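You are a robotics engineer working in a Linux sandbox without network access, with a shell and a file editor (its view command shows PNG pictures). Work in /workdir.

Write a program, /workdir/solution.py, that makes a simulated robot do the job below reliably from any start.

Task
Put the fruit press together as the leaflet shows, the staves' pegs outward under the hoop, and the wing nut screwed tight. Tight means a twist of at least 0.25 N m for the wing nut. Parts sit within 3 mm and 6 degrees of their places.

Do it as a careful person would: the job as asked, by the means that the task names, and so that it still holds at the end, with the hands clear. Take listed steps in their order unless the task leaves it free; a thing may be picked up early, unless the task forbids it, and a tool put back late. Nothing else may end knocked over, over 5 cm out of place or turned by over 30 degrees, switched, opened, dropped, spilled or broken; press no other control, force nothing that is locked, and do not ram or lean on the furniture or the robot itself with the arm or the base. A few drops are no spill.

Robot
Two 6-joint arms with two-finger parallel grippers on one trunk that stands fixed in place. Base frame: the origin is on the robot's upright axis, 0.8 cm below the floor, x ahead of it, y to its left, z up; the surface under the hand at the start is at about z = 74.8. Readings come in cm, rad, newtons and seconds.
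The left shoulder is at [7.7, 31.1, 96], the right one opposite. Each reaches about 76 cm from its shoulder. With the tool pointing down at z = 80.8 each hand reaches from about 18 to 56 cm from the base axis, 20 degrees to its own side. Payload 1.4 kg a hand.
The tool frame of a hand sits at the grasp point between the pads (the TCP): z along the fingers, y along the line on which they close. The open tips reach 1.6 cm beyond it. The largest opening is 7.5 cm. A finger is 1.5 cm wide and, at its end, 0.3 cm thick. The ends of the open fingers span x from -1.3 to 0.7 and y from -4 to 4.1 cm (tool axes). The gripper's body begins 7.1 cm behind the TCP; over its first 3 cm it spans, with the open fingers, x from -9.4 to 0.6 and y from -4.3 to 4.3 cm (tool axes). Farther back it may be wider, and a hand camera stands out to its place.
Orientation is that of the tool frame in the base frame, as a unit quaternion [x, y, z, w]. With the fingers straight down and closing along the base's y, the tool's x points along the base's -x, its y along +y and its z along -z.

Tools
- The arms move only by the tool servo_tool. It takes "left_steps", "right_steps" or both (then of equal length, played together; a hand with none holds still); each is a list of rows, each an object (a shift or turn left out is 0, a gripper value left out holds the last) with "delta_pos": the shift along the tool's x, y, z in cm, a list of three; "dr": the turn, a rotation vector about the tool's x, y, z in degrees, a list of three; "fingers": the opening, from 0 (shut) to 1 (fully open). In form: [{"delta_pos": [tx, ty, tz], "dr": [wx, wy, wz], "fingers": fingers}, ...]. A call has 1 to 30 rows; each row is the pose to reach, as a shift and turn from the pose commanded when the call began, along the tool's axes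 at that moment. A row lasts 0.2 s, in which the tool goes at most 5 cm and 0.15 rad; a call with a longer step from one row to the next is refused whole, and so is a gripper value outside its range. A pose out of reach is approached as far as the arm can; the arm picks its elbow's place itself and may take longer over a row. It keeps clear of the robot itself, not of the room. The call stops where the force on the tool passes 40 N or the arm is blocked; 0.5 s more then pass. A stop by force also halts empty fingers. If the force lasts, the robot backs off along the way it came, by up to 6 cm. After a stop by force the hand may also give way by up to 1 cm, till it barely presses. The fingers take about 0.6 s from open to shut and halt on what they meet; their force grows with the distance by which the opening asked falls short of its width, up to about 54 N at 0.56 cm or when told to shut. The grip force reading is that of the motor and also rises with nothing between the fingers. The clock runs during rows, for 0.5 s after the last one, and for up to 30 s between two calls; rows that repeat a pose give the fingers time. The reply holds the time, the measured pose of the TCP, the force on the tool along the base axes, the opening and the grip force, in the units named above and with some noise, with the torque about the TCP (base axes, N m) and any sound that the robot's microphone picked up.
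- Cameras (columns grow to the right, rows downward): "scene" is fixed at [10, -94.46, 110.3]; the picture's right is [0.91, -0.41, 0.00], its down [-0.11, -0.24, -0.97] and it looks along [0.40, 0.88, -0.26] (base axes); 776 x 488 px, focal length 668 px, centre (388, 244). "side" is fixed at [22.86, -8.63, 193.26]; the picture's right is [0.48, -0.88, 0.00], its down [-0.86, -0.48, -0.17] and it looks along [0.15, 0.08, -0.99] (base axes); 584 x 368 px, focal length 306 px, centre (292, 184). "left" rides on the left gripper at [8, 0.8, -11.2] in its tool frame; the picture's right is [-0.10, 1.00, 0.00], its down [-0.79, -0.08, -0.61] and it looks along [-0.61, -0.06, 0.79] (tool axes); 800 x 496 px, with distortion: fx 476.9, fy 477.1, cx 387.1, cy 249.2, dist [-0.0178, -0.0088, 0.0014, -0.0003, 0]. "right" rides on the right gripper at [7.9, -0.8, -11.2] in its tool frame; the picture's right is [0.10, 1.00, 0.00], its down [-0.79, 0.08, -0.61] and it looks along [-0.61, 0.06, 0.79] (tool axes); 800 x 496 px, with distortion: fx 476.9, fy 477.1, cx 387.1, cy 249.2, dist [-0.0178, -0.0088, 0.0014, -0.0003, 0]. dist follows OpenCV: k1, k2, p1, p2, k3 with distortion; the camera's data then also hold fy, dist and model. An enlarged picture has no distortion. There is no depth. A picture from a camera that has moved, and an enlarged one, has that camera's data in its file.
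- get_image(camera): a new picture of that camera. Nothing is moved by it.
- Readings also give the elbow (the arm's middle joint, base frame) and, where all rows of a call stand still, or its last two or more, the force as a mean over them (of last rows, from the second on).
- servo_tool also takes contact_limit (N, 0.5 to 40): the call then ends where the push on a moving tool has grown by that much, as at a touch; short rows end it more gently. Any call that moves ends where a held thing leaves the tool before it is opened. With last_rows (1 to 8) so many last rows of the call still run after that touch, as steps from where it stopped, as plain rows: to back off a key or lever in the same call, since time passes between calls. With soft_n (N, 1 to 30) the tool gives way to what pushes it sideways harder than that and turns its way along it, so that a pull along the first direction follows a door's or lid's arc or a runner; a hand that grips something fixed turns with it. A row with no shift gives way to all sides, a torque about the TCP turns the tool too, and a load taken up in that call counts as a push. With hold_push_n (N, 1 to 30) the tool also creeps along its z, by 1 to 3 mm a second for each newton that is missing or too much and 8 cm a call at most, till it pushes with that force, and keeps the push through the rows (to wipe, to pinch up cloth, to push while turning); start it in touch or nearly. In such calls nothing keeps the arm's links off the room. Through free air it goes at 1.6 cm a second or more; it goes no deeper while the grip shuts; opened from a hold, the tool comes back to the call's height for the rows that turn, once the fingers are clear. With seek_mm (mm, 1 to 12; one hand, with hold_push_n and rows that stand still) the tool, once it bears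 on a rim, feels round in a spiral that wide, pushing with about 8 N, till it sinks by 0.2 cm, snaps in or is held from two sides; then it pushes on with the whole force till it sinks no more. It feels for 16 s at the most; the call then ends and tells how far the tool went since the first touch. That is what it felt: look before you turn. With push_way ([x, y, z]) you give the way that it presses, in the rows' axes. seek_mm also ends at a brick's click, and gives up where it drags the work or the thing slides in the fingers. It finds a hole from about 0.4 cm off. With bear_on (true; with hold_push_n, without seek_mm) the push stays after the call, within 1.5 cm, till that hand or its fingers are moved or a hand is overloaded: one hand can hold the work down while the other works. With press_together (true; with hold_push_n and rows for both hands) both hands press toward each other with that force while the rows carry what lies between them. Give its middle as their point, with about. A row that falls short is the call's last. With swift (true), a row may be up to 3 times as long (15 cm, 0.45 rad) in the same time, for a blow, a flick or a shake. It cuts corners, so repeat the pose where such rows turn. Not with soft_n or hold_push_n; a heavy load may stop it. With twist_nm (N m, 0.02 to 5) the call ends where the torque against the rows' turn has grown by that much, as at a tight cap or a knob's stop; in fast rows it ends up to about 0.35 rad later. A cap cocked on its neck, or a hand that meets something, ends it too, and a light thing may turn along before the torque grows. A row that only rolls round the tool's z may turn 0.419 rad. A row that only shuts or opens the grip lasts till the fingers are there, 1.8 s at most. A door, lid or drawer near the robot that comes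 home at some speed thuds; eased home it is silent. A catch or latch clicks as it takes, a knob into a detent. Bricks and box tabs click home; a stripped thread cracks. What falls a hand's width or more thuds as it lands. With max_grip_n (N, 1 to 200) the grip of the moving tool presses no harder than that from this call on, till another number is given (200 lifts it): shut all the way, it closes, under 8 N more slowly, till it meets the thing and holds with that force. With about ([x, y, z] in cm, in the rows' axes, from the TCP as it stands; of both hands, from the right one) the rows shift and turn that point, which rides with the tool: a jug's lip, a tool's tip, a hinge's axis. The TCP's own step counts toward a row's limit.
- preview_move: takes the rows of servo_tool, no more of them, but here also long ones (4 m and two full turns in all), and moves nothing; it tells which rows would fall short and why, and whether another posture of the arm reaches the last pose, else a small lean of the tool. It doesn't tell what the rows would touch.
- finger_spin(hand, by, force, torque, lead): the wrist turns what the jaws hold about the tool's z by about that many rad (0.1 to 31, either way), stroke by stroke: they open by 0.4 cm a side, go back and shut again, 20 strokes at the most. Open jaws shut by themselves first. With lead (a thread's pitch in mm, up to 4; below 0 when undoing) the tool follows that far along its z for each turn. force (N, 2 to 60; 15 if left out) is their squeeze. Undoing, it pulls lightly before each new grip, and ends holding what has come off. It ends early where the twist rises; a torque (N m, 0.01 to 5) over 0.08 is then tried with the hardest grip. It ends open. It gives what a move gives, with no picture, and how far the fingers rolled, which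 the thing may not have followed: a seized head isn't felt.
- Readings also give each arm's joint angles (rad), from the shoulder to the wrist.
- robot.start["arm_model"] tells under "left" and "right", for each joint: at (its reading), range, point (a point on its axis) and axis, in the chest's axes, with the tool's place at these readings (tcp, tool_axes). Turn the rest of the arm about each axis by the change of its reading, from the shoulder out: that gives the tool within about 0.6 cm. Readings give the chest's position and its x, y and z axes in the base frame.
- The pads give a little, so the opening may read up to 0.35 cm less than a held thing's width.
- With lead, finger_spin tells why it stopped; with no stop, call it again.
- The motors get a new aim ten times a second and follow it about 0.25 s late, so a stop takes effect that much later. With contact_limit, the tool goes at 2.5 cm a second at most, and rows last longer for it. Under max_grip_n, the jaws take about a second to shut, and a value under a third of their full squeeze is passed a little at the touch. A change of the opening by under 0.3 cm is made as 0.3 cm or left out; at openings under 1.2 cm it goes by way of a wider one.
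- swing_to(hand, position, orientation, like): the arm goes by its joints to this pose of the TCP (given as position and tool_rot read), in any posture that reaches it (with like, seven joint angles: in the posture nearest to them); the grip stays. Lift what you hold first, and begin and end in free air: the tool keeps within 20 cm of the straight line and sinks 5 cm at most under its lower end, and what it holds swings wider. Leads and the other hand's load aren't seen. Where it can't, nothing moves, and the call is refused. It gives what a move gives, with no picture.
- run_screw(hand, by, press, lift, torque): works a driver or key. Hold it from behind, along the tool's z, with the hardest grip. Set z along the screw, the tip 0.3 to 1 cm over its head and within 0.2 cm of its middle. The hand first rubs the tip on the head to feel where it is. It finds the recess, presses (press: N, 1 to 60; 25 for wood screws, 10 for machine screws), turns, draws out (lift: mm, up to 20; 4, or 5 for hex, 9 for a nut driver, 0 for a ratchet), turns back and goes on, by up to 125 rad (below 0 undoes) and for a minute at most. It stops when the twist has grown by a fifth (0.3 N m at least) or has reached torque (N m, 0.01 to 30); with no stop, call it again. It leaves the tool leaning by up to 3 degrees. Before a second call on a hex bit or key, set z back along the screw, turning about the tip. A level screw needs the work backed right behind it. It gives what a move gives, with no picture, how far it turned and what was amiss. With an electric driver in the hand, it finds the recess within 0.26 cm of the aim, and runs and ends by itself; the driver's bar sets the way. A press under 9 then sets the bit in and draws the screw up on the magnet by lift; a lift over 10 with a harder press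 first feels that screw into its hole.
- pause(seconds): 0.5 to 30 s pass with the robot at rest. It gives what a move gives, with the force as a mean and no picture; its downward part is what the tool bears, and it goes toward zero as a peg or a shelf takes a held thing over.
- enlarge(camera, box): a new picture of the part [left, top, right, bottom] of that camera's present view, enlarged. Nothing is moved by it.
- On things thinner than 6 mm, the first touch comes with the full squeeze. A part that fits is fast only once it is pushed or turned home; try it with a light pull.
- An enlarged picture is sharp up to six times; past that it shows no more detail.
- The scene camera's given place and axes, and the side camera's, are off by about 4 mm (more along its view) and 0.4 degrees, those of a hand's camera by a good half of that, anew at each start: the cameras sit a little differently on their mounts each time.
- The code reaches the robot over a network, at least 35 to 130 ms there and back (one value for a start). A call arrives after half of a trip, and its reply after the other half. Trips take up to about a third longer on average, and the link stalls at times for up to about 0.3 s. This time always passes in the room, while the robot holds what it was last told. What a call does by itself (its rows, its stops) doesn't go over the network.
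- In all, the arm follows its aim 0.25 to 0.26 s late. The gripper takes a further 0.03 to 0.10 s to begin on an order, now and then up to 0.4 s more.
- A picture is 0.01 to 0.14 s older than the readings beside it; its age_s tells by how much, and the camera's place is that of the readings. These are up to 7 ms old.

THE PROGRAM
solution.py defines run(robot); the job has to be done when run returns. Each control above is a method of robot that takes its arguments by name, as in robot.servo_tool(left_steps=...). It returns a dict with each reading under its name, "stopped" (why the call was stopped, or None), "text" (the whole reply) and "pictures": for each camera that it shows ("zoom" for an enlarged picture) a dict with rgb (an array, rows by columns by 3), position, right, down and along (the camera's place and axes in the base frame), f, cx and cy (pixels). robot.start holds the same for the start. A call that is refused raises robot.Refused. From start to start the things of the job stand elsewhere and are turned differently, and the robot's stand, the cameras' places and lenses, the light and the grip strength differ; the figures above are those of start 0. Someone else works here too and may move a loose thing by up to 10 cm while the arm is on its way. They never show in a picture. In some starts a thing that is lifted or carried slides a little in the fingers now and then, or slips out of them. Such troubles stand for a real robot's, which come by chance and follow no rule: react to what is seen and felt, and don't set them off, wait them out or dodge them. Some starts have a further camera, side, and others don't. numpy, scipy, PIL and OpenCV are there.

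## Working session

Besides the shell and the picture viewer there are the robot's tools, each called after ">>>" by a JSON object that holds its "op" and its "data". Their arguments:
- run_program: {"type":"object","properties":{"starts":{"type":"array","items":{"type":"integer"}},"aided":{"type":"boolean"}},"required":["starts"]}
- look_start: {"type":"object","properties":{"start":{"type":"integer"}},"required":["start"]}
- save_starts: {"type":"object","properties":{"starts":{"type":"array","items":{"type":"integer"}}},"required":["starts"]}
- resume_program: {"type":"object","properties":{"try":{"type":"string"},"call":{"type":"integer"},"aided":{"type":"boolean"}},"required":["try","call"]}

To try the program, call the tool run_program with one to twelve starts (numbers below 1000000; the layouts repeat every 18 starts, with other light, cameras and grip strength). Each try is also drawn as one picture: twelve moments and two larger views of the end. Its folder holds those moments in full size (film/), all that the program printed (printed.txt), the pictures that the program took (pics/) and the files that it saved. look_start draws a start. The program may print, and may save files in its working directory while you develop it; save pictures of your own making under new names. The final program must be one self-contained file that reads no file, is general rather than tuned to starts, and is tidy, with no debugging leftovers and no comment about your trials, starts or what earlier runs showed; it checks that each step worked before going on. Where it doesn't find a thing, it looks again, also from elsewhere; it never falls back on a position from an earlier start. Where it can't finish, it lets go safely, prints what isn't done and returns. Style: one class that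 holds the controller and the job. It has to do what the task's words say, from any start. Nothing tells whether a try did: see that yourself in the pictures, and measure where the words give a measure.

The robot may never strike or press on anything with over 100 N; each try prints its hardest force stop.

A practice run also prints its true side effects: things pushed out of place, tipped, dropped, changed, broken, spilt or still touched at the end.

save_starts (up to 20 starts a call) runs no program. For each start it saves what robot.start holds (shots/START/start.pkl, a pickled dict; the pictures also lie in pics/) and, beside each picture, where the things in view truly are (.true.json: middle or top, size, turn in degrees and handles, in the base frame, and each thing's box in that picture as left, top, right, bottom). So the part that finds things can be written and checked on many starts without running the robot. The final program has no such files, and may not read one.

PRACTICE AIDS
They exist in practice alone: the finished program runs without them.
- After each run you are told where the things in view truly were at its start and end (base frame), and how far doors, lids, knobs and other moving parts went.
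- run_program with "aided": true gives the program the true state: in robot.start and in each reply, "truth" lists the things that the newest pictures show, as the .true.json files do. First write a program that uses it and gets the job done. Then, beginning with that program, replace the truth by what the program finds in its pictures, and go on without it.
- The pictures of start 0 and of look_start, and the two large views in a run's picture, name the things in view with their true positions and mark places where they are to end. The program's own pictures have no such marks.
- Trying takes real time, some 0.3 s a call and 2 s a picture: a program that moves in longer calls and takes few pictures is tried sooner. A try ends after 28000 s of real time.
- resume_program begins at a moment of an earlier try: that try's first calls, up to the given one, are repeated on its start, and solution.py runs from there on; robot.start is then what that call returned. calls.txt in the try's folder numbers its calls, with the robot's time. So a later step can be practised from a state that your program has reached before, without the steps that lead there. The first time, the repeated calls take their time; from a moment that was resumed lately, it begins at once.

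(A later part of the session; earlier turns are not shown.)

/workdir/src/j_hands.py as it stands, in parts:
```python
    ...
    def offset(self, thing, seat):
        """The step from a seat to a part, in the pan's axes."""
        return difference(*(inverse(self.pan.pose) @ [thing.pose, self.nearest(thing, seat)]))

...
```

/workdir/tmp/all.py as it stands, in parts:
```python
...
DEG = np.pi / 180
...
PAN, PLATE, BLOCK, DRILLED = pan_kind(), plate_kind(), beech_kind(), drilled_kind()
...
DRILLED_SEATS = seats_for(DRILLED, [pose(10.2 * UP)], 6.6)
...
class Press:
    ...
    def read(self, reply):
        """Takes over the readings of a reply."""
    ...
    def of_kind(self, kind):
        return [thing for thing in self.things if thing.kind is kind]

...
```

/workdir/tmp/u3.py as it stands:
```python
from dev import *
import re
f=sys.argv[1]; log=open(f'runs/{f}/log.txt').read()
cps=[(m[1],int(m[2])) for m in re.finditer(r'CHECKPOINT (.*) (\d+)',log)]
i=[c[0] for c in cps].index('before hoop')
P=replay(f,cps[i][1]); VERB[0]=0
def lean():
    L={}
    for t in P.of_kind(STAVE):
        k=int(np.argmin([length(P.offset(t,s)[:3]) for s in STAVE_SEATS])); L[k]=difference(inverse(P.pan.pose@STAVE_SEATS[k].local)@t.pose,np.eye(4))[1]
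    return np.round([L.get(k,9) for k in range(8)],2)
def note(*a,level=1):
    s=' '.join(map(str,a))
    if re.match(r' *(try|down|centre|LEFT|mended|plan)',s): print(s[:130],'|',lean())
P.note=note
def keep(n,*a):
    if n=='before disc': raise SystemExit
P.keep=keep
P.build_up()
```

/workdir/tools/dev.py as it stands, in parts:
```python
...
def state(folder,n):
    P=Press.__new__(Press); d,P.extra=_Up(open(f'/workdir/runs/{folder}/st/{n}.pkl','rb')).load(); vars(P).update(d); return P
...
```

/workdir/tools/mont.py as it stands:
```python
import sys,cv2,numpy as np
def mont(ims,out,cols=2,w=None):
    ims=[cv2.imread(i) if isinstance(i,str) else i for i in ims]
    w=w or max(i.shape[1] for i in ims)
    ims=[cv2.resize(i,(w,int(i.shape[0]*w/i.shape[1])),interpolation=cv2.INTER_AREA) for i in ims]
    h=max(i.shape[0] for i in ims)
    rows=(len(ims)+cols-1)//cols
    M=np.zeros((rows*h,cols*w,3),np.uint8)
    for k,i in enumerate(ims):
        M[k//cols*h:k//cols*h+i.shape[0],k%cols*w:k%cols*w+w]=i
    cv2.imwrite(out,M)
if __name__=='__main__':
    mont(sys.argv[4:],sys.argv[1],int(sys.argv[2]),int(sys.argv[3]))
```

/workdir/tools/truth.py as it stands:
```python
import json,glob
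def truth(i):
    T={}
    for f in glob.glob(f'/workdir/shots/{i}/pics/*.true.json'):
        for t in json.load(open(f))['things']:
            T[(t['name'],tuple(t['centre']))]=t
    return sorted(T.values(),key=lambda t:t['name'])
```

>>> {"op": "run_program", "data": {"starts": [311,318,321,322,323,324,325,326]}}

```text
start 311: the program ran to its end; ended at 1578 s after 1054 calls; force stops 0; side effects: none; picture: runs/072_start311/film.png
truly, at the start (base frame, cm): press pan middle [47.2, -8.0, 80.9], turned -82.0 degrees; oak stave middle [29.2, 40.3, 78.4], turned -7.0 degrees; oak stave middle [30.3, 0.0, 78.4], turned -64.0 degrees; oak stave middle [28.2, 6.2, 78.4], turned -90.0 degrees; oak stave middle [23.3, 30.6, 78.4], turned 121.0 degrees; oak stave middle [51.8, 35.3, 78.4], turned 21.0 degrees; oak stave middle [24.3, 13.4, 78.4], turned 151.0 degrees; oak stave middle [53.8, 5.8, 78.4], turned 21.0 degrees; oak stave middle [31.4, -16.6, 78.4], turned -81.0 degrees; steel hoop middle [53.5, 20.4, 74.2], turned -95.0 degrees; half plate middle [37.5, -28.7, 75.2], turned 64.0 degrees; beech block middle [48.9, -37.5, 75.4], turned -25.0 degrees; half plate middle [33.9, -42.0, 75.2], turned 73.0 degrees; beech block middle [42.7, -53.7, 75.4], turned 27.0 degrees; drilled block middle [53.6, -24.2, 75.2], turned -6.0 degrees; iron disc middle [64.0, -25.9, 74.0], turned -103.0 degrees
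truly, at the end (base frame, cm): press pan middle [36.2, -7.6, 80.9], turned -67.0 degrees; oak stave middle [34.8, -1.3, 81.4], turned -157.0 degrees; oak stave middle [31.6, -9.5, 81.4], turned -66.0 degrees; oak stave middle [39.7, -1.3, 81.4], turned 158.0 degrees; oak stave middle [31.5, -4.8, 81.4], turned -112.0 degrees; oak stave middle [35.0, -13.0, 81.4], turned -22.0 degrees; oak stave middle [43.2, -9.5, 81.4], turned 68.0 degrees; oak stave middle [39.8, -12.7, 81.5], turned 23.0 degrees; oak stave middle [43.1, -4.7, 81.4], turned 113.0 degrees; steel hoop middle [37.3, -7.1, 84.4], turned -67.0 degrees; half plate middle [35.0, -8.1, 78.2], turned 113.0 degrees; beech block middle [36.5, -5.4, 79.8], turned -67.0 degrees; half plate middle [39.7, -6.2, 78.2], turned -67.0 degrees; beech block middle [38.1, -8.9, 79.8], turned 113.0 degrees; drilled block middle [37.3, -7.0, 83.6], turned 113.0 degrees; iron disc middle [37.4, -7.1, 86.0], turned 7.0 degrees
[132|89|125]   peg -0.49 1.47 -1.96
[975|634|319]   centre lift 3.1
[982|641|322]   centre lift 2.2
[989|648|325]   centre lift 2.1
[993|653|328]   centre lift 2.2
[1024|678|338]   centre lift 2.5
[1029|684|341]   centre lift 2.4
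[1033|689|344]   centre lift 2.2
[1056|711|354]   centre lift 2.5
[1063|718|357]   centre lift 2.3
[1067|723|360]   centre lift 2.2
[1085|739|367]   centre lift 2.6
[1092|746|370]   centre lift 2.4
[1096|751|373]   centre lift 2.1
[1100|756|376]   centre lift 2.1
[1123|778|386]   centre lift 2.4
[1130|785|389]   centre lift 2.4
[1137|792|392]   centre lift 2.3
[1574|1052|475] nut [  0.     0.    14.69  -0.33   0.17 -49.35] True
The press is put together and tight.
[1578|1054|475] END real 2051 cpu 179

start 318: the program ran to its end; ended at 1333 s after 875 calls; force stops 0; side effects: none; picture: runs/072_start318/film.png
truly, at the start (base frame, cm): press pan middle [38.9, -9.4, 82.0], turned -2.0 degrees; oak stave middle [26.5, 21.7, 79.5], turned 148.0 degrees; oak stave middle [40.3, 41.8, 79.5], turned -52.0 degrees; oak stave middle [54.7, 35.9, 79.5], turned 131.0 degrees; oak stave middle [47.5, 5.4, 79.5], turned 162.0 degrees; oak stave middle [25.8, 7.3, 79.5], turned 69.0 degrees; oak stave middle [31.9, 40.1, 79.5], turned 104.0 degrees; oak stave middle [56.2, 3.6, 79.5], turned 129.0 degrees; oak stave middle [65.5, 0.3, 79.5], turned -5.0 degrees; steel hoop middle [55.2, 17.2, 75.3], turned 5.0 degrees; half plate middle [31.5, -30.8, 76.3], turned 56.0 degrees; beech block middle [48.6, -46.9, 76.5], turned 2.0 degrees; half plate middle [40.6, -50.0, 76.3], turned -85.0 degrees; beech block middle [35.1, -40.3, 76.5], turned 70.0 degrees; drilled block middle [47.2, -30.0, 76.3], turned 86.0 degrees; iron disc middle [56.6, -54.7, 75.1], turned 67.0 degrees
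truly, at the end (base frame, cm): press pan middle [38.9, -9.4, 82.0], turned -2.0 degrees; oak stave middle [45.1, -8.4, 82.5], turned 88.0 degrees; oak stave middle [34.4, -12.4, 82.5], turned -47.0 degrees; oak stave middle [43.2, -12.7, 82.5], turned 43.0 degrees; oak stave middle [39.2, -1.8, 82.5], turned 177.0 degrees; oak stave middle [43.6, -3.9, 82.5], turned 133.0 degrees; oak stave middle [32.6, -7.9, 82.5], turned -93.0 degrees; oak stave middle [34.6, -3.5, 82.5], turned -137.0 degrees; oak stave middle [38.7, -14.4, 82.5], turned -2.0 degrees; steel hoop middle [38.8, -8.1, 85.4], turned -2.0 degrees; half plate middle [38.9, -10.6, 79.3], turned 178.0 degrees; beech block middle [37.1, -8.0, 80.9], turned 178.0 degrees; half plate middle [39.1, -5.7, 79.3], turned -2.0 degrees; beech block middle [40.9, -8.1, 80.9], turned 178.0 degrees; drilled block middle [38.9, -8.2, 84.6], turned -3.0 degrees; iron disc middle [38.9, -8.1, 87.0], turned 102.0 degrees
[1328|873|392] nut [ 0.   -0.   14.69  0.24  0.39 39.9 ] True
The press is put together and tight.
[1332|875|392] END real 1758 cpu 135

start 321: the program ran to its end; ended at 1524 s after 977 calls; force stops 0; side effects: none; picture: runs/072_start321/film.png
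truly, at the start (base frame, cm): press pan middle [54.5, -0.3, 82.5], turned -159.0 degrees; oak stave middle [27.0, 43.3, 80.0], turned 80.0 degrees; oak stave middle [30.2, 17.0, 80.0], turned 173.0 degrees; oak stave middle [32.8, 4.4, 80.0], turned -18.0 degrees; oak stave middle [33.6, -7.7, 80.0], turned -79.0 degrees; oak stave middle [46.5, 50.4, 80.0], turned 164.0 degrees; oak stave middle [34.6, 46.3, 80.0], turned -143.0 degrees; oak stave middle [48.8, 44.6, 80.0], turned -168.0 degrees; oak stave middle [34.7, 11.3, 80.0], turned 8.0 degrees; steel hoop middle [59.9, 27.8, 75.8], turned -72.0 degrees; half plate middle [45.8, -21.1, 76.8], turned 131.0 degrees; beech block middle [34.0, -18.1, 77.0], turned 23.0 degrees; half plate middle [34.1, -36.7, 76.8], turned -103.0 degrees; beech block middle [43.4, -33.3, 77.0], turned 138.0 degrees; drilled block middle [65.0, -40.7, 76.8], turned -162.0 degrees; iron disc middle [65.2, -29.7, 75.6], turned -17.0 degrees
truly, at the end (base frame, cm): press pan middle [38.3, -2.4, 82.5], turned -140.0 degrees; oak stave middle [38.6, -9.7, 83.0], turned -5.0 degrees; oak stave middle [35.1, 1.4, 83.0], turned -139.0 degrees; oak stave middle [34.4, -7.4, 83.0], turned -50.0 degrees; oak stave middle [39.6, 2.9, 83.0], turned 175.0 degrees; oak stave middle [32.9, -2.9, 83.0], turned -94.0 degrees; oak stave middle [43.2, -8.2, 83.0], turned 40.0 degrees; oak stave middle [44.0, 0.7, 83.0], turned 130.0 degrees; oak stave middle [45.4, -3.9, 83.0], turned 85.0 degrees; steel hoop middle [39.2, -3.3, 86.0], turned -140.0 degrees; half plate middle [37.6, -1.4, 79.8], turned 40.0 degrees; beech block middle [40.6, -2.1, 81.4], turned -140.0 degrees; half plate middle [40.8, -5.2, 79.8], turned -140.0 degrees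; beech block middle [37.7, -4.7, 81.4], turned -140.0 degrees; drilled block middle [39.2, -3.4, 85.2], turned -140.0 degrees; iron disc middle [39.2, -3.4, 87.6], turned 33.0 degrees
[357|197|161] LOOK FOR beech block [ 43. -33.   1.] 1
[1519|975|428] nut [ 0.01  0.01 14.69 -0.15 -0.19  2.2 ] True
The press is put together and tight.
[1523|977|428] END real 1919 cpu 160

start 322: the program ran to its end; ended at 1433 s after 869 calls; force stops 0; side effects: none; picture: runs/072_start322/film.png
truly, at the start (base frame, cm): press pan middle [50.6, -6.3, 81.1], turned -85.0 degrees; oak stave middle [33.3, 40.4, 78.6], turned -80.0 degrees; oak stave middle [31.7, 13.9, 78.6], turned 15.0 degrees; oak stave middle [29.9, 22.4, 78.6], turned 115.0 degrees; oak stave middle [34.3, -0.3, 78.6], turned -137.0 degrees; oak stave middle [40.8, 32.4, 79.0], turned -85.0 degrees; oak stave middle [58.5, 8.6, 78.6], turned 106.0 degrees; oak stave middle [44.7, 6.9, 78.6], turned 0.0 degrees; oak stave middle [32.0, 5.8, 78.6], turned -35.0 degrees; steel hoop middle [65.9, 25.5, 74.4], turned 90.0 degrees; half plate middle [37.1, -25.8, 75.5], turned 174.0 degrees; beech block middle [48.1, -22.3, 75.6], turned -152.0 degrees; half plate middle [44.9, -48.8, 75.5], turned 133.0 degrees; beech block middle [63.8, -33.4, 75.6], turned -178.0 degrees; drilled block middle [44.5, -35.1, 75.4], turned -9.0 degrees; iron disc middle [56.7, -21.6, 74.2], turned 13.0 degrees
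truly, at the end (base frame, cm): press pan middle [37.7, -7.8, 81.1], turned -95.0 degrees; oak stave middle [34.9, -3.0, 81.6], turned -140.0 degrees; oak stave middle [43.0, -12.7, 81.6], turned 39.0 degrees; oak stave middle [39.6, -1.6, 81.6], turned 175.0 degrees; oak stave middle [43.8, -3.9, 81.6], turned 130.0 degrees; oak stave middle [32.8, -7.4, 81.6], turned -95.0 degrees; oak stave middle [38.5, -14.2, 81.6], turned -5.0 degrees; oak stave middle [34.2, -11.9, 81.6], turned -50.0 degrees; oak stave middle [45.2, -8.5, 81.6], turned 85.0 degrees; steel hoop middle [38.9, -7.8, 84.6], turned -95.0 degrees; half plate middle [41.6, -8.1, 78.4], turned -95.0 degrees; beech block middle [39.2, -6.0, 80.0], turned 84.0 degrees; half plate middle [36.6, -7.6, 78.4], turned 85.0 degrees; beech block middle [38.9, -9.8, 80.0], turned -95.0 degrees; drilled block middle [38.9, -7.9, 83.8], turned 85.0 degrees; iron disc middle [38.9, -7.9, 86.2], turned -17.0 degrees
[943|602|305] nudge hoop [-4.5  3.6  0.   0.  -0.  -1.3] [0.25 1.2  0.9  0.43 1.77 0.35]
[951|605|306] nudge hoop [-4.6  3.6  0.   0.  -0.  -1.3] [ 0.35  1.25  0.9   0.5   1.78 -1.63]
[988|615|307] LOOK FOR hoop [62. 30.  0.] 0
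[1428|867|394] nut [  0.02  -0.01  14.69  -0.62   0.21 -82.78] True
The press is put together and tight.
[1432|869|394] END real 1798 cpu 167

start 323: the program ran to its end; ended at 1675 s after 959 calls; force stops 0; side effects: none; picture: runs/072_start323/film.png
truly, at the start (base frame, cm): press pan middle [49.0, 15.9, 81.8], turned -85.0 degrees; oak stave middle [30.9, 55.5, 79.3], turned -123.0 degrees; oak stave middle [38.8, 59.1, 79.3], turned -147.0 degrees; oak stave middle [29.3, 35.2, 79.3], turned 137.0 degrees; oak stave middle [26.8, 41.7, 79.3], turned -39.0 degrees; oak stave middle [50.5, 36.0, 79.3], turned 158.0 degrees; oak stave middle [48.0, 53.0, 79.3], turned -77.0 degrees; oak stave middle [49.9, 45.6, 79.3], turned -45.0 degrees; oak stave middle [30.4, 16.2, 79.3], turned 3.0 degrees; steel hoop middle [63.8, 47.3, 75.1], turned 113.0 degrees; half plate middle [50.7, -15.9, 76.2], turned 81.0 degrees; beech block middle [44.0, -0.3, 76.3], turned -175.0 degrees; half plate middle [40.6, -19.4, 76.2], turned 95.0 degrees; beech block middle [55.5, 0.6, 76.3], turned -107.0 degrees; drilled block middle [66.7, -9.3, 76.1], turned 99.0 degrees; iron disc middle [74.5, -30.8, 74.9], turned -167.0 degrees
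truly, at the end (base frame, cm): press pan middle [41.0, 16.2, 81.8], turned -62.0 degrees; oak stave middle [39.1, 22.5, 82.3], turned -152.0 degrees; oak stave middle [44.0, 22.9, 82.3], turned 163.0 degrees; oak stave middle [48.2, 15.0, 82.3], turned 73.0 degrees; oak stave middle [36.6, 13.8, 82.3], turned -62.0 degrees; oak stave middle [47.7, 19.8, 82.3], turned 118.0 degrees; oak stave middle [36.1, 18.6, 82.3], turned -107.0 degrees; oak stave middle [40.3, 10.8, 82.3], turned -17.0 degrees; oak stave middle [45.1, 11.4, 82.4], turned 28.0 degrees; steel hoop middle [42.1, 16.9, 85.3], turned -61.0 degrees; half plate middle [40.0, 15.7, 79.1], turned 118.0 degrees; beech block middle [43.1, 15.2, 80.7], turned -62.0 degrees; half plate middle [44.4, 18.0, 79.1], turned -62.0 degrees; beech block middle [41.4, 18.5, 80.7], turned -62.0 degrees; drilled block middle [42.1, 16.8, 84.5], turned 118.0 degrees; iron disc middle [42.3, 16.8, 86.9], turned -69.0 degrees
[560|322|207] nudge drilled block [ 1.8 -0.6  0.  -0.   0.  -1. ] [ 0.48  1.09  1.56 -0.59  1.73 -0.98]
[594|331|208] LOOK FOR drilled block [ 69. -10.   1.] 0
[604|339|217] tow drilled block 7.6 [('r', [70.0, -10.0], 46, 5.158030756496519), ('r', [60.0, -13.0], 46, 5.1
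[634|348|218] LOOK FOR drilled block [ 60. -13.   1.] 0
[1019|602|315] nudge hoop [-5.6  1.6  0.   0.  -0.  -1.3] [-0.06  1.22  0.96  0.41  1.68 -1.32]
[1057|612|316] LOOK FOR hoop [59. 49.  0.] 0
[1107|644|334]   centre lift 3.3
[1121|657|340] nudge disc [-9.   0.1  0.  -0.   0.  -0. ] [ 0.01  1.35  0.73  0.41  1.41 -1.8 ]
[1161|668|341] LOOK FOR disc [ 66. -31.   0.] 0
[1670|957|424] nut [ 0.01 -0.   14.7   0.12  0.29  9.75] True
The press is put together and tight.
[1675|959|424] END real 2045 cpu 175

start 324: the program ran to its end; ended at 1634 s after 999 calls; force stops 0; side effects: none; picture: runs/072_start324/film.png
truly, at the start (base frame, cm): press pan middle [45.4, -2.7, 82.0], turned 3.0 degrees; oak stave middle [47.9, 25.9, 79.5], turned -79.0 degrees; oak stave middle [32.5, 25.3, 79.5], turned -13.0 degrees; oak stave middle [67.3, 15.9, 79.5], turned 139.0 degrees; oak stave middle [56.7, 14.4, 79.5], turned 73.0 degrees; oak stave middle [31.4, 13.0, 79.5], turned -87.0 degrees; oak stave middle [43.1, 31.0, 79.9], turned -87.0 degrees; oak stave middle [34.9, 47.2, 79.5], turned -78.0 degrees; oak stave middle [44.2, 46.2, 79.5], turned -19.0 degrees; steel hoop middle [71.3, 30.6, 75.3], turned -83.0 degrees; half plate middle [38.7, -21.2, 76.3], turned 130.0 degrees; beech block middle [77.1, -32.5, 76.5], turned 91.0 degrees; half plate middle [34.0, -38.0, 76.3], turned 112.0 degrees; beech block middle [46.3, -34.9, 76.5], turned 174.0 degrees; drilled block middle [51.2, -22.6, 76.3], turned 41.0 degrees; iron disc middle [64.3, -45.9, 75.1], turned 90.0 degrees
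truly, at the end (base frame, cm): press pan middle [39.4, -10.3, 82.0], turned -23.0 degrees; oak stave middle [45.6, -11.6, 82.5], turned 67.0 degrees; oak stave middle [34.0, -11.4, 82.5], turned -69.0 degrees; oak stave middle [34.0, -6.6, 82.5], turned -113.0 degrees; oak stave middle [42.2, -14.9, 82.5], turned 21.0 degrees; oak stave middle [42.4, -3.3, 82.5], turned 157.0 degrees; oak stave middle [37.5, -3.2, 82.5], turned -158.0 degrees; oak stave middle [45.7, -6.8, 82.5], turned 112.0 degrees; oak stave middle [37.4, -14.9, 82.5], turned -23.0 degrees; steel hoop middle [39.8, -9.1, 85.4], turned -23.0 degrees; half plate middle [40.8, -6.7, 79.3], turned -23.0 degrees; beech block middle [38.1, -8.3, 80.9], turned 157.0 degrees; half plate middle [38.8, -11.4, 79.3], turned 157.0 degrees; beech block middle [41.6, -9.8, 80.9], turned 157.0 degrees; drilled block middle [39.9, -9.1, 84.7], turned -24.0 degrees; iron disc middle [39.9, -9.0, 87.1], turned 104.0 degrees
[136|92|127]   peg 0.08 3.57 -3.49
[136|92|127]   peg 0.19 4.29 -4.1
[430|248|177] SLIPPED beech block [ 46.5 -24.5  10.8]
[430|248|177] LOOK FOR beech block [ 47. -25.   3.] 0
[1102|697|337] nudge hoop [-4.2 -3.9  0.  -0.   0.   1.3] [-0.19  1.23  0.93  0.37  1.64  1.63]
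[1137|707|338] LOOK FOR hoop [66. 27.  0.] 0
[1629|997|435] nut [   0.01    0.01   14.71   -0.33    0.31 -109.22] True
The press is put together and tight.
[1633|999|435] END real 1957 cpu 183

start 325: the program ran to its end; ended at 1560 s after 971 calls; force stops 0; side effects: none; picture: runs/072_start325/film.png
truly, at the start (base frame, cm): press pan middle [52.9, -8.0, 80.8], turned -95.0 degrees; oak stave middle [44.1, 41.5, 78.3], turned -118.0 degrees; oak stave middle [35.9, 8.7, 78.3], turned 140.0 degrees; oak stave middle [51.2, 26.6, 78.3], turned -92.0 degrees; oak stave middle [36.6, -13.3, 78.3], turned 0.0 degrees; oak stave middle [52.4, 14.7, 78.3], turned -47.0 degrees; oak stave middle [41.2, 33.1, 78.3], turned -14.0 degrees; oak stave middle [49.1, 35.8, 78.3], turned 125.0 degrees; oak stave middle [37.8, -0.4, 78.3], turned -115.0 degrees; steel hoop middle [69.6, 18.5, 74.1], turned 71.0 degrees; half plate middle [42.2, -46.0, 75.1], turned -81.0 degrees; beech block middle [63.2, -60.7, 75.3], turned 25.0 degrees; half plate middle [56.5, -45.9, 75.1], turned -83.0 degrees; beech block middle [47.5, -36.1, 75.3], turned -115.0 degrees; drilled block middle [69.2, -46.7, 75.1], turned -82.0 degrees; iron disc middle [48.7, -27.0, 73.9], turned 97.0 degrees
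truly, at the end (base frame, cm): press pan middle [43.6, -11.8, 80.8], turned -123.0 degrees; oak stave middle [43.4, -6.5, 81.3], turned -168.0 degrees; oak stave middle [50.8, -11.2, 81.3], turned 102.0 degrees; oak stave middle [41.2, -17.9, 81.3], turned -33.0 degrees; oak stave middle [50.0, -15.9, 81.3], turned 57.0 degrees; oak stave middle [38.5, -13.9, 81.3], turned -78.0 degrees; oak stave middle [46.0, -18.8, 81.3], turned 12.0 degrees; oak stave middle [39.4, -9.1, 81.3], turned -123.0 degrees; oak stave middle [48.1, -7.3, 81.3], turned 147.0 degrees; steel hoop middle [44.7, -12.7, 84.3], turned 58.0 degrees; half plate middle [46.7, -14.0, 78.1], turned -123.0 degrees; beech block middle [43.6, -14.2, 79.7], turned 57.0 degrees; half plate middle [42.6, -11.2, 78.1], turned 57.0 degrees; beech block middle [45.7, -11.0, 79.7], turned -123.0 degrees; drilled block middle [44.8, -12.5, 83.5], turned 57.0 degrees; iron disc middle [44.7, -12.5, 85.9], turned 138.0 degrees
[436|283|195] nudge drilled block [ 1.7  1.7  0.  -0.  -0.   1.3] [-0.49  1.23  1.24 -0.29  1.13  1.28]
[467|291|196] LOOK FOR drilled block [ 71. -45.   1.] 0
[982|633|314] nudge hoop [-3.1  4.9  0.   0.   0.  -1.3] [ 0.36  1.23  0.98  0.34  1.49 -1.65]
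[1015|642|315] LOOK FOR hoop [66. 23.  0.] 0
[1555|969|416] nut [ 0.   -0.02 14.7  -0.17 -0.08 10.36] True
The press is put together and tight.
[1559|971|416] END real 1914 cpu 163

start 326: the program ran to its end; ended at 1512 s after 954 calls; force stops 0; side effects: none; picture: runs/072_start326/film.png
truly, at the start (base frame, cm): press pan middle [44.9, -10.8, 81.7], turned -92.0 degrees; oak stave middle [47.5, 6.6, 79.2], turned -147.0 degrees; oak stave middle [26.2, 30.8, 79.2], turned -123.0 degrees; oak stave middle [33.7, 38.2, 79.2], turned 146.0 degrees; oak stave middle [29.9, -9.2, 79.2], turned 25.0 degrees; oak stave middle [28.0, 20.0, 79.2], turned 51.0 degrees; oak stave middle [46.7, 36.9, 79.2], turned -79.0 degrees; oak stave middle [29.7, 2.3, 79.2], turned -152.0 degrees; oak stave middle [58.0, 9.1, 79.2], turned 26.0 degrees; steel hoop middle [57.5, 24.2, 75.0], turned -86.0 degrees; half plate middle [29.9, -40.8, 76.0], turned -22.0 degrees; beech block middle [52.6, -46.6, 76.2], turned 84.0 degrees; half plate middle [30.1, -55.2, 76.0], turned 106.0 degrees; beech block middle [59.7, -18.3, 76.2], turned -23.0 degrees; drilled block middle [41.2, -54.6, 76.0], turned -34.0 degrees; iron disc middle [43.4, -30.4, 74.8], turned 128.0 degrees
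truly, at the end (base frame, cm): press pan middle [38.6, -9.1, 81.7], turned -94.0 degrees; oak stave middle [40.3, -2.8, 82.2], turned 176.0 degrees; oak stave middle [39.6, -15.4, 82.2], turned -3.0 degrees; oak stave middle [33.6, -8.8, 82.2], turned -94.0 degrees; oak stave middle [46.2, -9.6, 82.2], turned 86.0 degrees; oak stave middle [44.0, -13.9, 82.2], turned 41.0 degrees; oak stave middle [35.7, -4.4, 82.2], turned -138.0 degrees; oak stave middle [44.7, -5.0, 82.2], turned 132.0 degrees; oak stave middle [35.3, -13.3, 82.2], turned -48.0 degrees; steel hoop middle [39.9, -9.1, 85.2], turned -94.0 degrees; half plate middle [37.5, -8.9, 79.0], turned 86.0 degrees; beech block middle [40.1, -7.3, 80.6], turned 85.0 degrees; half plate middle [42.5, -9.4, 79.0], turned -94.0 degrees; beech block middle [39.8, -11.0, 80.6], turned -95.0 degrees; drilled block middle [39.9, -9.1, 84.4], turned 82.0 degrees; iron disc middle [39.9, -9.3, 86.8], turned -159.0 degrees
[132|87|121]   peg -0.21 2.52 -2.73
[988|640|317]   centre lift 2.4
[995|647|320]   centre lift 2.2
[1508|952|409] nut [  0.03  -0.    14.69   0.05   0.06 158.14] True
The press is put together and tight.
[1512|954|409] END real 1958 cpu 144
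```

```bash
cd /workdir; sed -n '/CHECKPOINT before hoop/,/CHECKPOINT before disc/p' runs/072_start311/log.txt | grep -v "fits\|watch\|route" | cut -c1-150 | sed -n '1,1p;14,62p'; ./py tmp/u3.py 072_start311 | cut -c1-170 | head -16
```

```text
[945|612|310] CHECKPOINT before hoop 612
[963|622|313]    follow left [ 8. -2. -1.  4.  1.  3.] [  5.  23.  14. -17.  16.  14.] [-0.24 -0.18  0.1 ]
[963|625|316]    settle [-0.32 -0.23  0.27] 0.3
[965|626|316]    follow left [ 4.  3.  0.  2. -1.  1.] [ -7.  24.  15. -17.  -0. -12.] [-0.17 -0.07 -0.13]
[965|626|316]    settle [-0.21 -0.07 -0.17] 0.4
[966|627|316]    follow left [ 1.  0.  2. -1. -0.  0.] [ -8. -22.   8. -18.  14. -12.] [-0.07 -0.02 -0.07]
[966|627|316]    settle [-0.09 -0.02 -0.08] 0.1
[968|628|316]    follow left [ 0. -0.  2. -1. -1. -1.] [ -8. -25. -18.   6.  15. -12.] [-0.04  0.01 -0.04]
[968|628|316]    settle [-0.06  0.01 -0.06] 0.1
[971|629|316]    follow left [ 2. -9.  1.  1.  4.  3.] [ -5.  23.  15. -18.  15.  10.] [-0.03 -0.04  0.31]
[971|629|316]   try 0 aim [0. 0.] hover [-0.04 -0.05  3.24] -> [ 0.02 -0.02  2.35  0.29 -0.24  0.09] [0.7, -1.4, 2.4]
[973|630|316]    follow left [ -3. -16. -14.  17. -15.  -3.] [ -8.  23.  15. -18. -17. -12.] [ 0.08 -0.24  0.94]
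[973|630|316]   down 0 [ 0.26 -0.07  0.73 -0.4  -0.95 -0.26] [-1.3, -0.2, 3.8]
[975|631|316]    follow left [ 1. -8. -5. 10. -3.  1.] [  3.  23.  15. -18.  15.  13.] [-0.08 -0.07  0.39]
[975|631|316]   down 3 [ 0.02 -0.11  0.07 -0.14 -0.17 -0.06] [-0.7, 1.3, 5.3]
[975|634|319]   centre [-0.01  0.    0.12 -0.07 -0.2   0.22] [-0.7, 1.3, 5.3]
[975|634|319]   centre lift 3.1
[978|635|319]    follow left [ -1.   2.   6. -11.   1.   1.] [ -0. -30. -18.  13.  14.   9.] [ 0.04  0.   -0.21]
[978|635|319]    settle [0.   0.02 0.28] 0.4
[979|636|319]    follow left [-0. -3. -2.  3. -2.  2.] [  3.  23. -19.  -0.  15. -12.] [-0.02 -0.04  0.16]
[979|636|319]    settle [-0.03 -0.04  0.16] 0.2
[980|637|319]    follow left [ 1. -4.  1. -0.  1.  3.] [  3.  24.   8. -18.  16. -12.] [-0.03 -0.04  0.14]
[980|637|319]    settle [-0.04 -0.03  0.14] 0.2
[982|638|319]    follow left [-5. -4.  0.  0. -2.  2.] [ -8.  25.  -9. -16.   5. -13.] [0.11 0.08 0.16]
[982|641|322]   centre [-0.01  0.03  0.12 -0.04 -0.15  0.15] [-4.3, 4.2, 0.1]
[982|641|322]   centre lift 2.2
[984|642|322]    follow left [-2.  2.  6. -8. -3. -2.] [ -6. -30. -19.  15.   6. -13.] [ 0.04  0.05 -0.2 ]
[984|642|322]    settle [0.03 0.08 0.3 ] 0.3
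[986|643|322]    follow left [ 2. -2. -3.  5. -1.  1.] [  3.  25.  -6. -17.  16. -12.] [-0.06 -0.09  0.16]
[986|643|322]    settle [-0.07 -0.08  0.16] 0.1
[988|644|322]    follow left [-2. -2.  0.  0.  1.  1.] [ -7.  26.  15. -18.  16. -13.] [0.07 0.04 0.09]
[988|644|322]    settle [0.07 0.05 0.09] 0.2
[989|645|322]    follow left [ 2. -2. -2.  3. -1.  1.] [  3.  26.  14. -18.   7. -13.] [-0.07 -0.09  0.11]
[989|648|325]   centre [-0.    0.04  0.13 -0.02  0.06  0.14] [1.1, 1.1, 3.3]
[989|648|325]   centre lift 2.1
[992|649|325]    follow left [-3.  3.  3. -7. -2. -0.] [ -2. -31. -20.  17.   7. -13.] [ 0.09  0.05 -0.18]
[992|649|325]    settle [0.11 0.07 0.36] 0.3
[993|650|325]    follow left [ 1.  0. -5.  6.  2. -2.] [  2.  27.  14. -19.  16. -13.] [ 0.03 -0.01  0.1 ]
[993|650|325]    settle [0.03 0.   0.09] 0.2
[993|653|328]   centre [-0.01  0.03  0.11  0.04  0.05 -0.  ] [-0.2, 1.5, 2.8]
[993|653|328]   centre lift 2.2
[996|654|328]    follow left [-1.  3.  3. -6. -0. -1.] [ -1. -31. -21.  18.  12. -13.] [ 0.04  0.02 -0.17]
[996|654|328]    settle [0.06 0.05 0.35] 0.1
[998|655|328]    follow left [ 0. -3. -2.  4. -0.  3.] [  2.  27.  15. -20.   6.  13.] [-0.04 -0.01  0.14]
[998|655|328]    settle [-0.04 -0.01  0.14] 0.2
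[999|656|328]    follow left [-1. -2. -3.  5.  1. -1.] [ -3.  27.  16. -21.  13. -13.] [0.03 0.04 0.13]
[999|656|328]    settle [0.03 0.04 0.13] 0.1
[1000|657|328]    follow left [ 1. -2. -2.  3. -1.  2.] [  2.  28.  16. -22.   2.   8.] [-0.04 -0.03  0.12]
[1005|660|328]    follow left [-4. -1.  4.  3. -2. -2.] [ -7. -32. -21.  20.  -9. -12.] [-0.02  0.24 -0.09]
[1005|663|331]   LEFT hoop [-0.07  0.04  0.06 -0.02 -0.5  -0.02]
plan hoop 9.1 [('l', [53.0, 20.0], 20, 1.4), ('l', [37.0, -7.0], 20, 1.4)] | [ 0.01 -0.03  0.04 -0.03 -0.01  0.04 -0.05 -0.01]
  try 0 aim [0. 0.] hover [-0.04 -0.05  3.24] -> [ 0.02 -0.02  2.35  0.29 -0.24  0.09] [0.7, -1.4, 2.4] | [ 0.01 -0.04  0.04 -0.03 -0.01  0.04 -0.06 -0.02]
  down 0 [ 0.26 -0.07  0.73 -0.4  -0.95 -0.26] [-1.3, -0.2, 3.8] | [ 0.01 -0.04  0.04 -0.03 -0.01  0.04 -0.06 -0.02]
  down 3 [ 0.02 -0.11  0.07 -0.14 -0.17 -0.06] [-0.7, 1.3, 5.3] | [ 0.01 -0.04  0.04 -0.03 -0.01  0.04 -0.06 -0.02]
  centre [-0.01  0.    0.12 -0.07 -0.2   0.22] [-0.7, 1.3, 5.3] | [ 0.01 -0.04  0.2  -0.04 -0.02  0.27 -0.06 -0.02]
  centre lift 3.1 | [ 0.01 -0.04  0.2  -0.04 -0.02  0.27 -0.06 -0.02]
  centre [-0.01  0.03  0.12 -0.04 -0.15  0.15] [-4.3, 4.2, 0.1] | [ 0.02 -0.04  0.2  -0.04 -0.02  0.   -0.07 -0.02]
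  centre lift 2.2 | [ 0.02 -0.04  0.2  -0.04 -0.02  0.   -0.07 -0.02]
  centre [-0.    0.04  0.13 -0.02  0.06  0.14] [1.1, 1.1, 3.3] | [ 0.02 -0.05  0.19 -0.04 -0.03 -0.   -0.07 -0.02]
  centre lift 2.1 | [ 0.02 -0.05  0.19 -0.04 -0.03 -0.   -0.07 -0.02]
  centre [-0.01  0.03  0.11  0.04  0.05 -0.  ] [-0.2, 1.5, 2.8] | [ 0.01 -0.05  0.19 -0.04 -0.02 -0.   -0.07 -0.02]
  centre lift 2.2 | [ 0.01 -0.05  0.19 -0.04 -0.02 -0.   -0.07 -0.02]
  LEFT hoop [-0.07  0.04  0.06 -0.02 -0.5  -0.02] | [ 0.02 -0.05  0.22 -0.04 -0.04 -0.02 -0.09 -0.01]
  centre [-0.08  0.08  0.07 -0.3  -0.28  0.38] [-0.2, -0.4, 2.5] | [ 0.01 -0.03  0.22 -0.04 -0.02 -0.03 -0.08 -0.01]
  centre [-0.07  0.03  0.05  0.11 -0.22  0.25] [2.5, -0.1, 2.8] | [ 0.03 -0.04  0.22 -0.04 -0.02 -0.02 -0.08 -0.01]
  centre lift 2.5 | [ 0.03 -0.04  0.22 -0.04 -0.02 -0.02 -0.08 -0.01]
```

```bash
cd /workdir; cat > tmp/u4.py <<'EOF'
from dev import *
import re
for f in sorted(x for x in os.listdir('runs') if x[:3] in sys.argv[1:]):
    log=open(f'runs/{f}/log.txt').read()
    cp={m[1]:int(m[2]) for m in re.finditer(r'CHECKPOINT (.*) (\d+)',log)}
    out=[]
    for name in('before stave','before hoop','before disc','after build_up','end'):
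        P=state(f,cp[name]); out.append('%5.1f'%(P.offset(P.of_kind(DRILLED)[0],DRILLED_SEATS[0])[5]/DEG))
    print(f,*out)
EOF
./py tmp/u4.py 072; grep "stroke\|tighten\|nut \[" runs/072_start326/log.txt | tail -22 | cut -c1-150
```

```text
072_start311   0.2   0.2   0.3   0.5   0.2
072_start318  -0.4  -0.2  -0.4  -0.4  -0.3
072_start321  -0.1  -0.2  -0.4  -0.3  -0.3
072_start322   0.0  -0.0   0.2  -0.1   0.1
072_start323  -0.1   0.0  -0.0  -0.5  -0.2
072_start324  -0.3  -0.2  -0.2  -0.2  -0.4
072_start325  -0.2  -0.2  -0.3  -0.3  -0.2
072_start326  -0.0  -4.3  -4.1  -4.2  -4.2
[1349|862|386]   tighten -1.03 0.093 [-0.7, -2.5, 0.7] [-0.22, 0.69, 0.08] 2.65
[1350|863|386]   tighten -1.016 0.097 [-1.1, -2.4, -0.1] [-0.23, 0.75, 0.08] 2.65
[1351|864|386]   tighten -0.982 0.082 [-2.9, -4.0, 0.0] [-0.02, 0.12, 0.08] 2.65
[1353|865|386]   tighten -0.964 0.083 [-4.4, -4.4, -0.3] [0.0, 0.12, 0.12] 2.65
[1354|866|386]   tighten -0.957 0.095 [-1.0, -2.5, -0.4] [-0.24, 0.67, 0.12] 2.65
[1355|867|386]   tighten -0.925 0.081 [-5.5, -5.2, -0.7] [-0.04, 0.22, 0.09] 2.65
[1360|873|389] nut [   0.02    0.01   15.05   -0.18   -0.06 -149.45] False
[1376|881|390]   stroke 2.9 [-0.1   0.05 15.    0.28 -0.36 44.89] J6 1.74 [4.4, 2.7, 1.4] [-0.06, -0.3, 0.08] 2.65
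[1381|887|393] nut [ 0.   -0.   14.98  0.58  0.4  44.97] False
[1399|894|394]   stroke 3.14 [  -0.11    0.02   15.14    0.84    0.83 -133.78] J6 1.74 [5.6, 3.2, 1.1] [-0.35, 0.18, 0.07] 2.65
[1404|900|397] nut [  -0.     -0.     14.89   -0.59    0.62 -133.54] False
[1432|909|398]   stroke 3.14 [-0.09  0.01 15.05  0.4  -0.63 45.85] J6 1.73 [7.5, 3.5, 0.7] [-0.37, 0.25, 0.11] 2.65
[1437|915|401] nut [-0.   -0.   14.81  0.64  0.42 46.17] False
[1470|926|402]   stroke 3.14 [  -0.11   -0.     14.88    0.92    0.78 -132.07] J6 1.71 [4.1, 2.6, 0.3] [-0.03, -0.22, 0.12] 2.65
[1475|932|405] nut [   0.      0.     14.72   -0.48    0.72 -131.91] False
[1497|941|406]   stroke 3.14 [  0.06   0.02  14.67  -0.5    0.   158.17] J6 -0.13 [1.9, -0.4, 2.8] [0.13, 0.03, -0.1] 2.65
[1498|942|406]   tighten -0.125 0.017 [2.6, 1.3, 1.1] [0.07, 0.05, 0.05] 2.65
[1499|943|406]   tighten -0.123 0.033 [1.8, 1.2, 0.9] [0.08, 0.08, 0.11] 2.65
[1500|944|406]   tighten -0.122 0.05 [0.3, 0.1, 1.2] [0.13, 0.04, 0.3] 2.65
[1502|945|406]   tighten -0.12 0.067 [-0.2, -1.4, -0.4] [0.19, 0.15, 0.47] 2.65
[1503|946|406]   tighten -0.118 0.082 [2.5, -0.3, 1.9] [0.28, 0.28, 0.62] 2.65
[1508|952|409] nut [  0.03  -0.    14.69   0.05   0.06 158.14] True
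```

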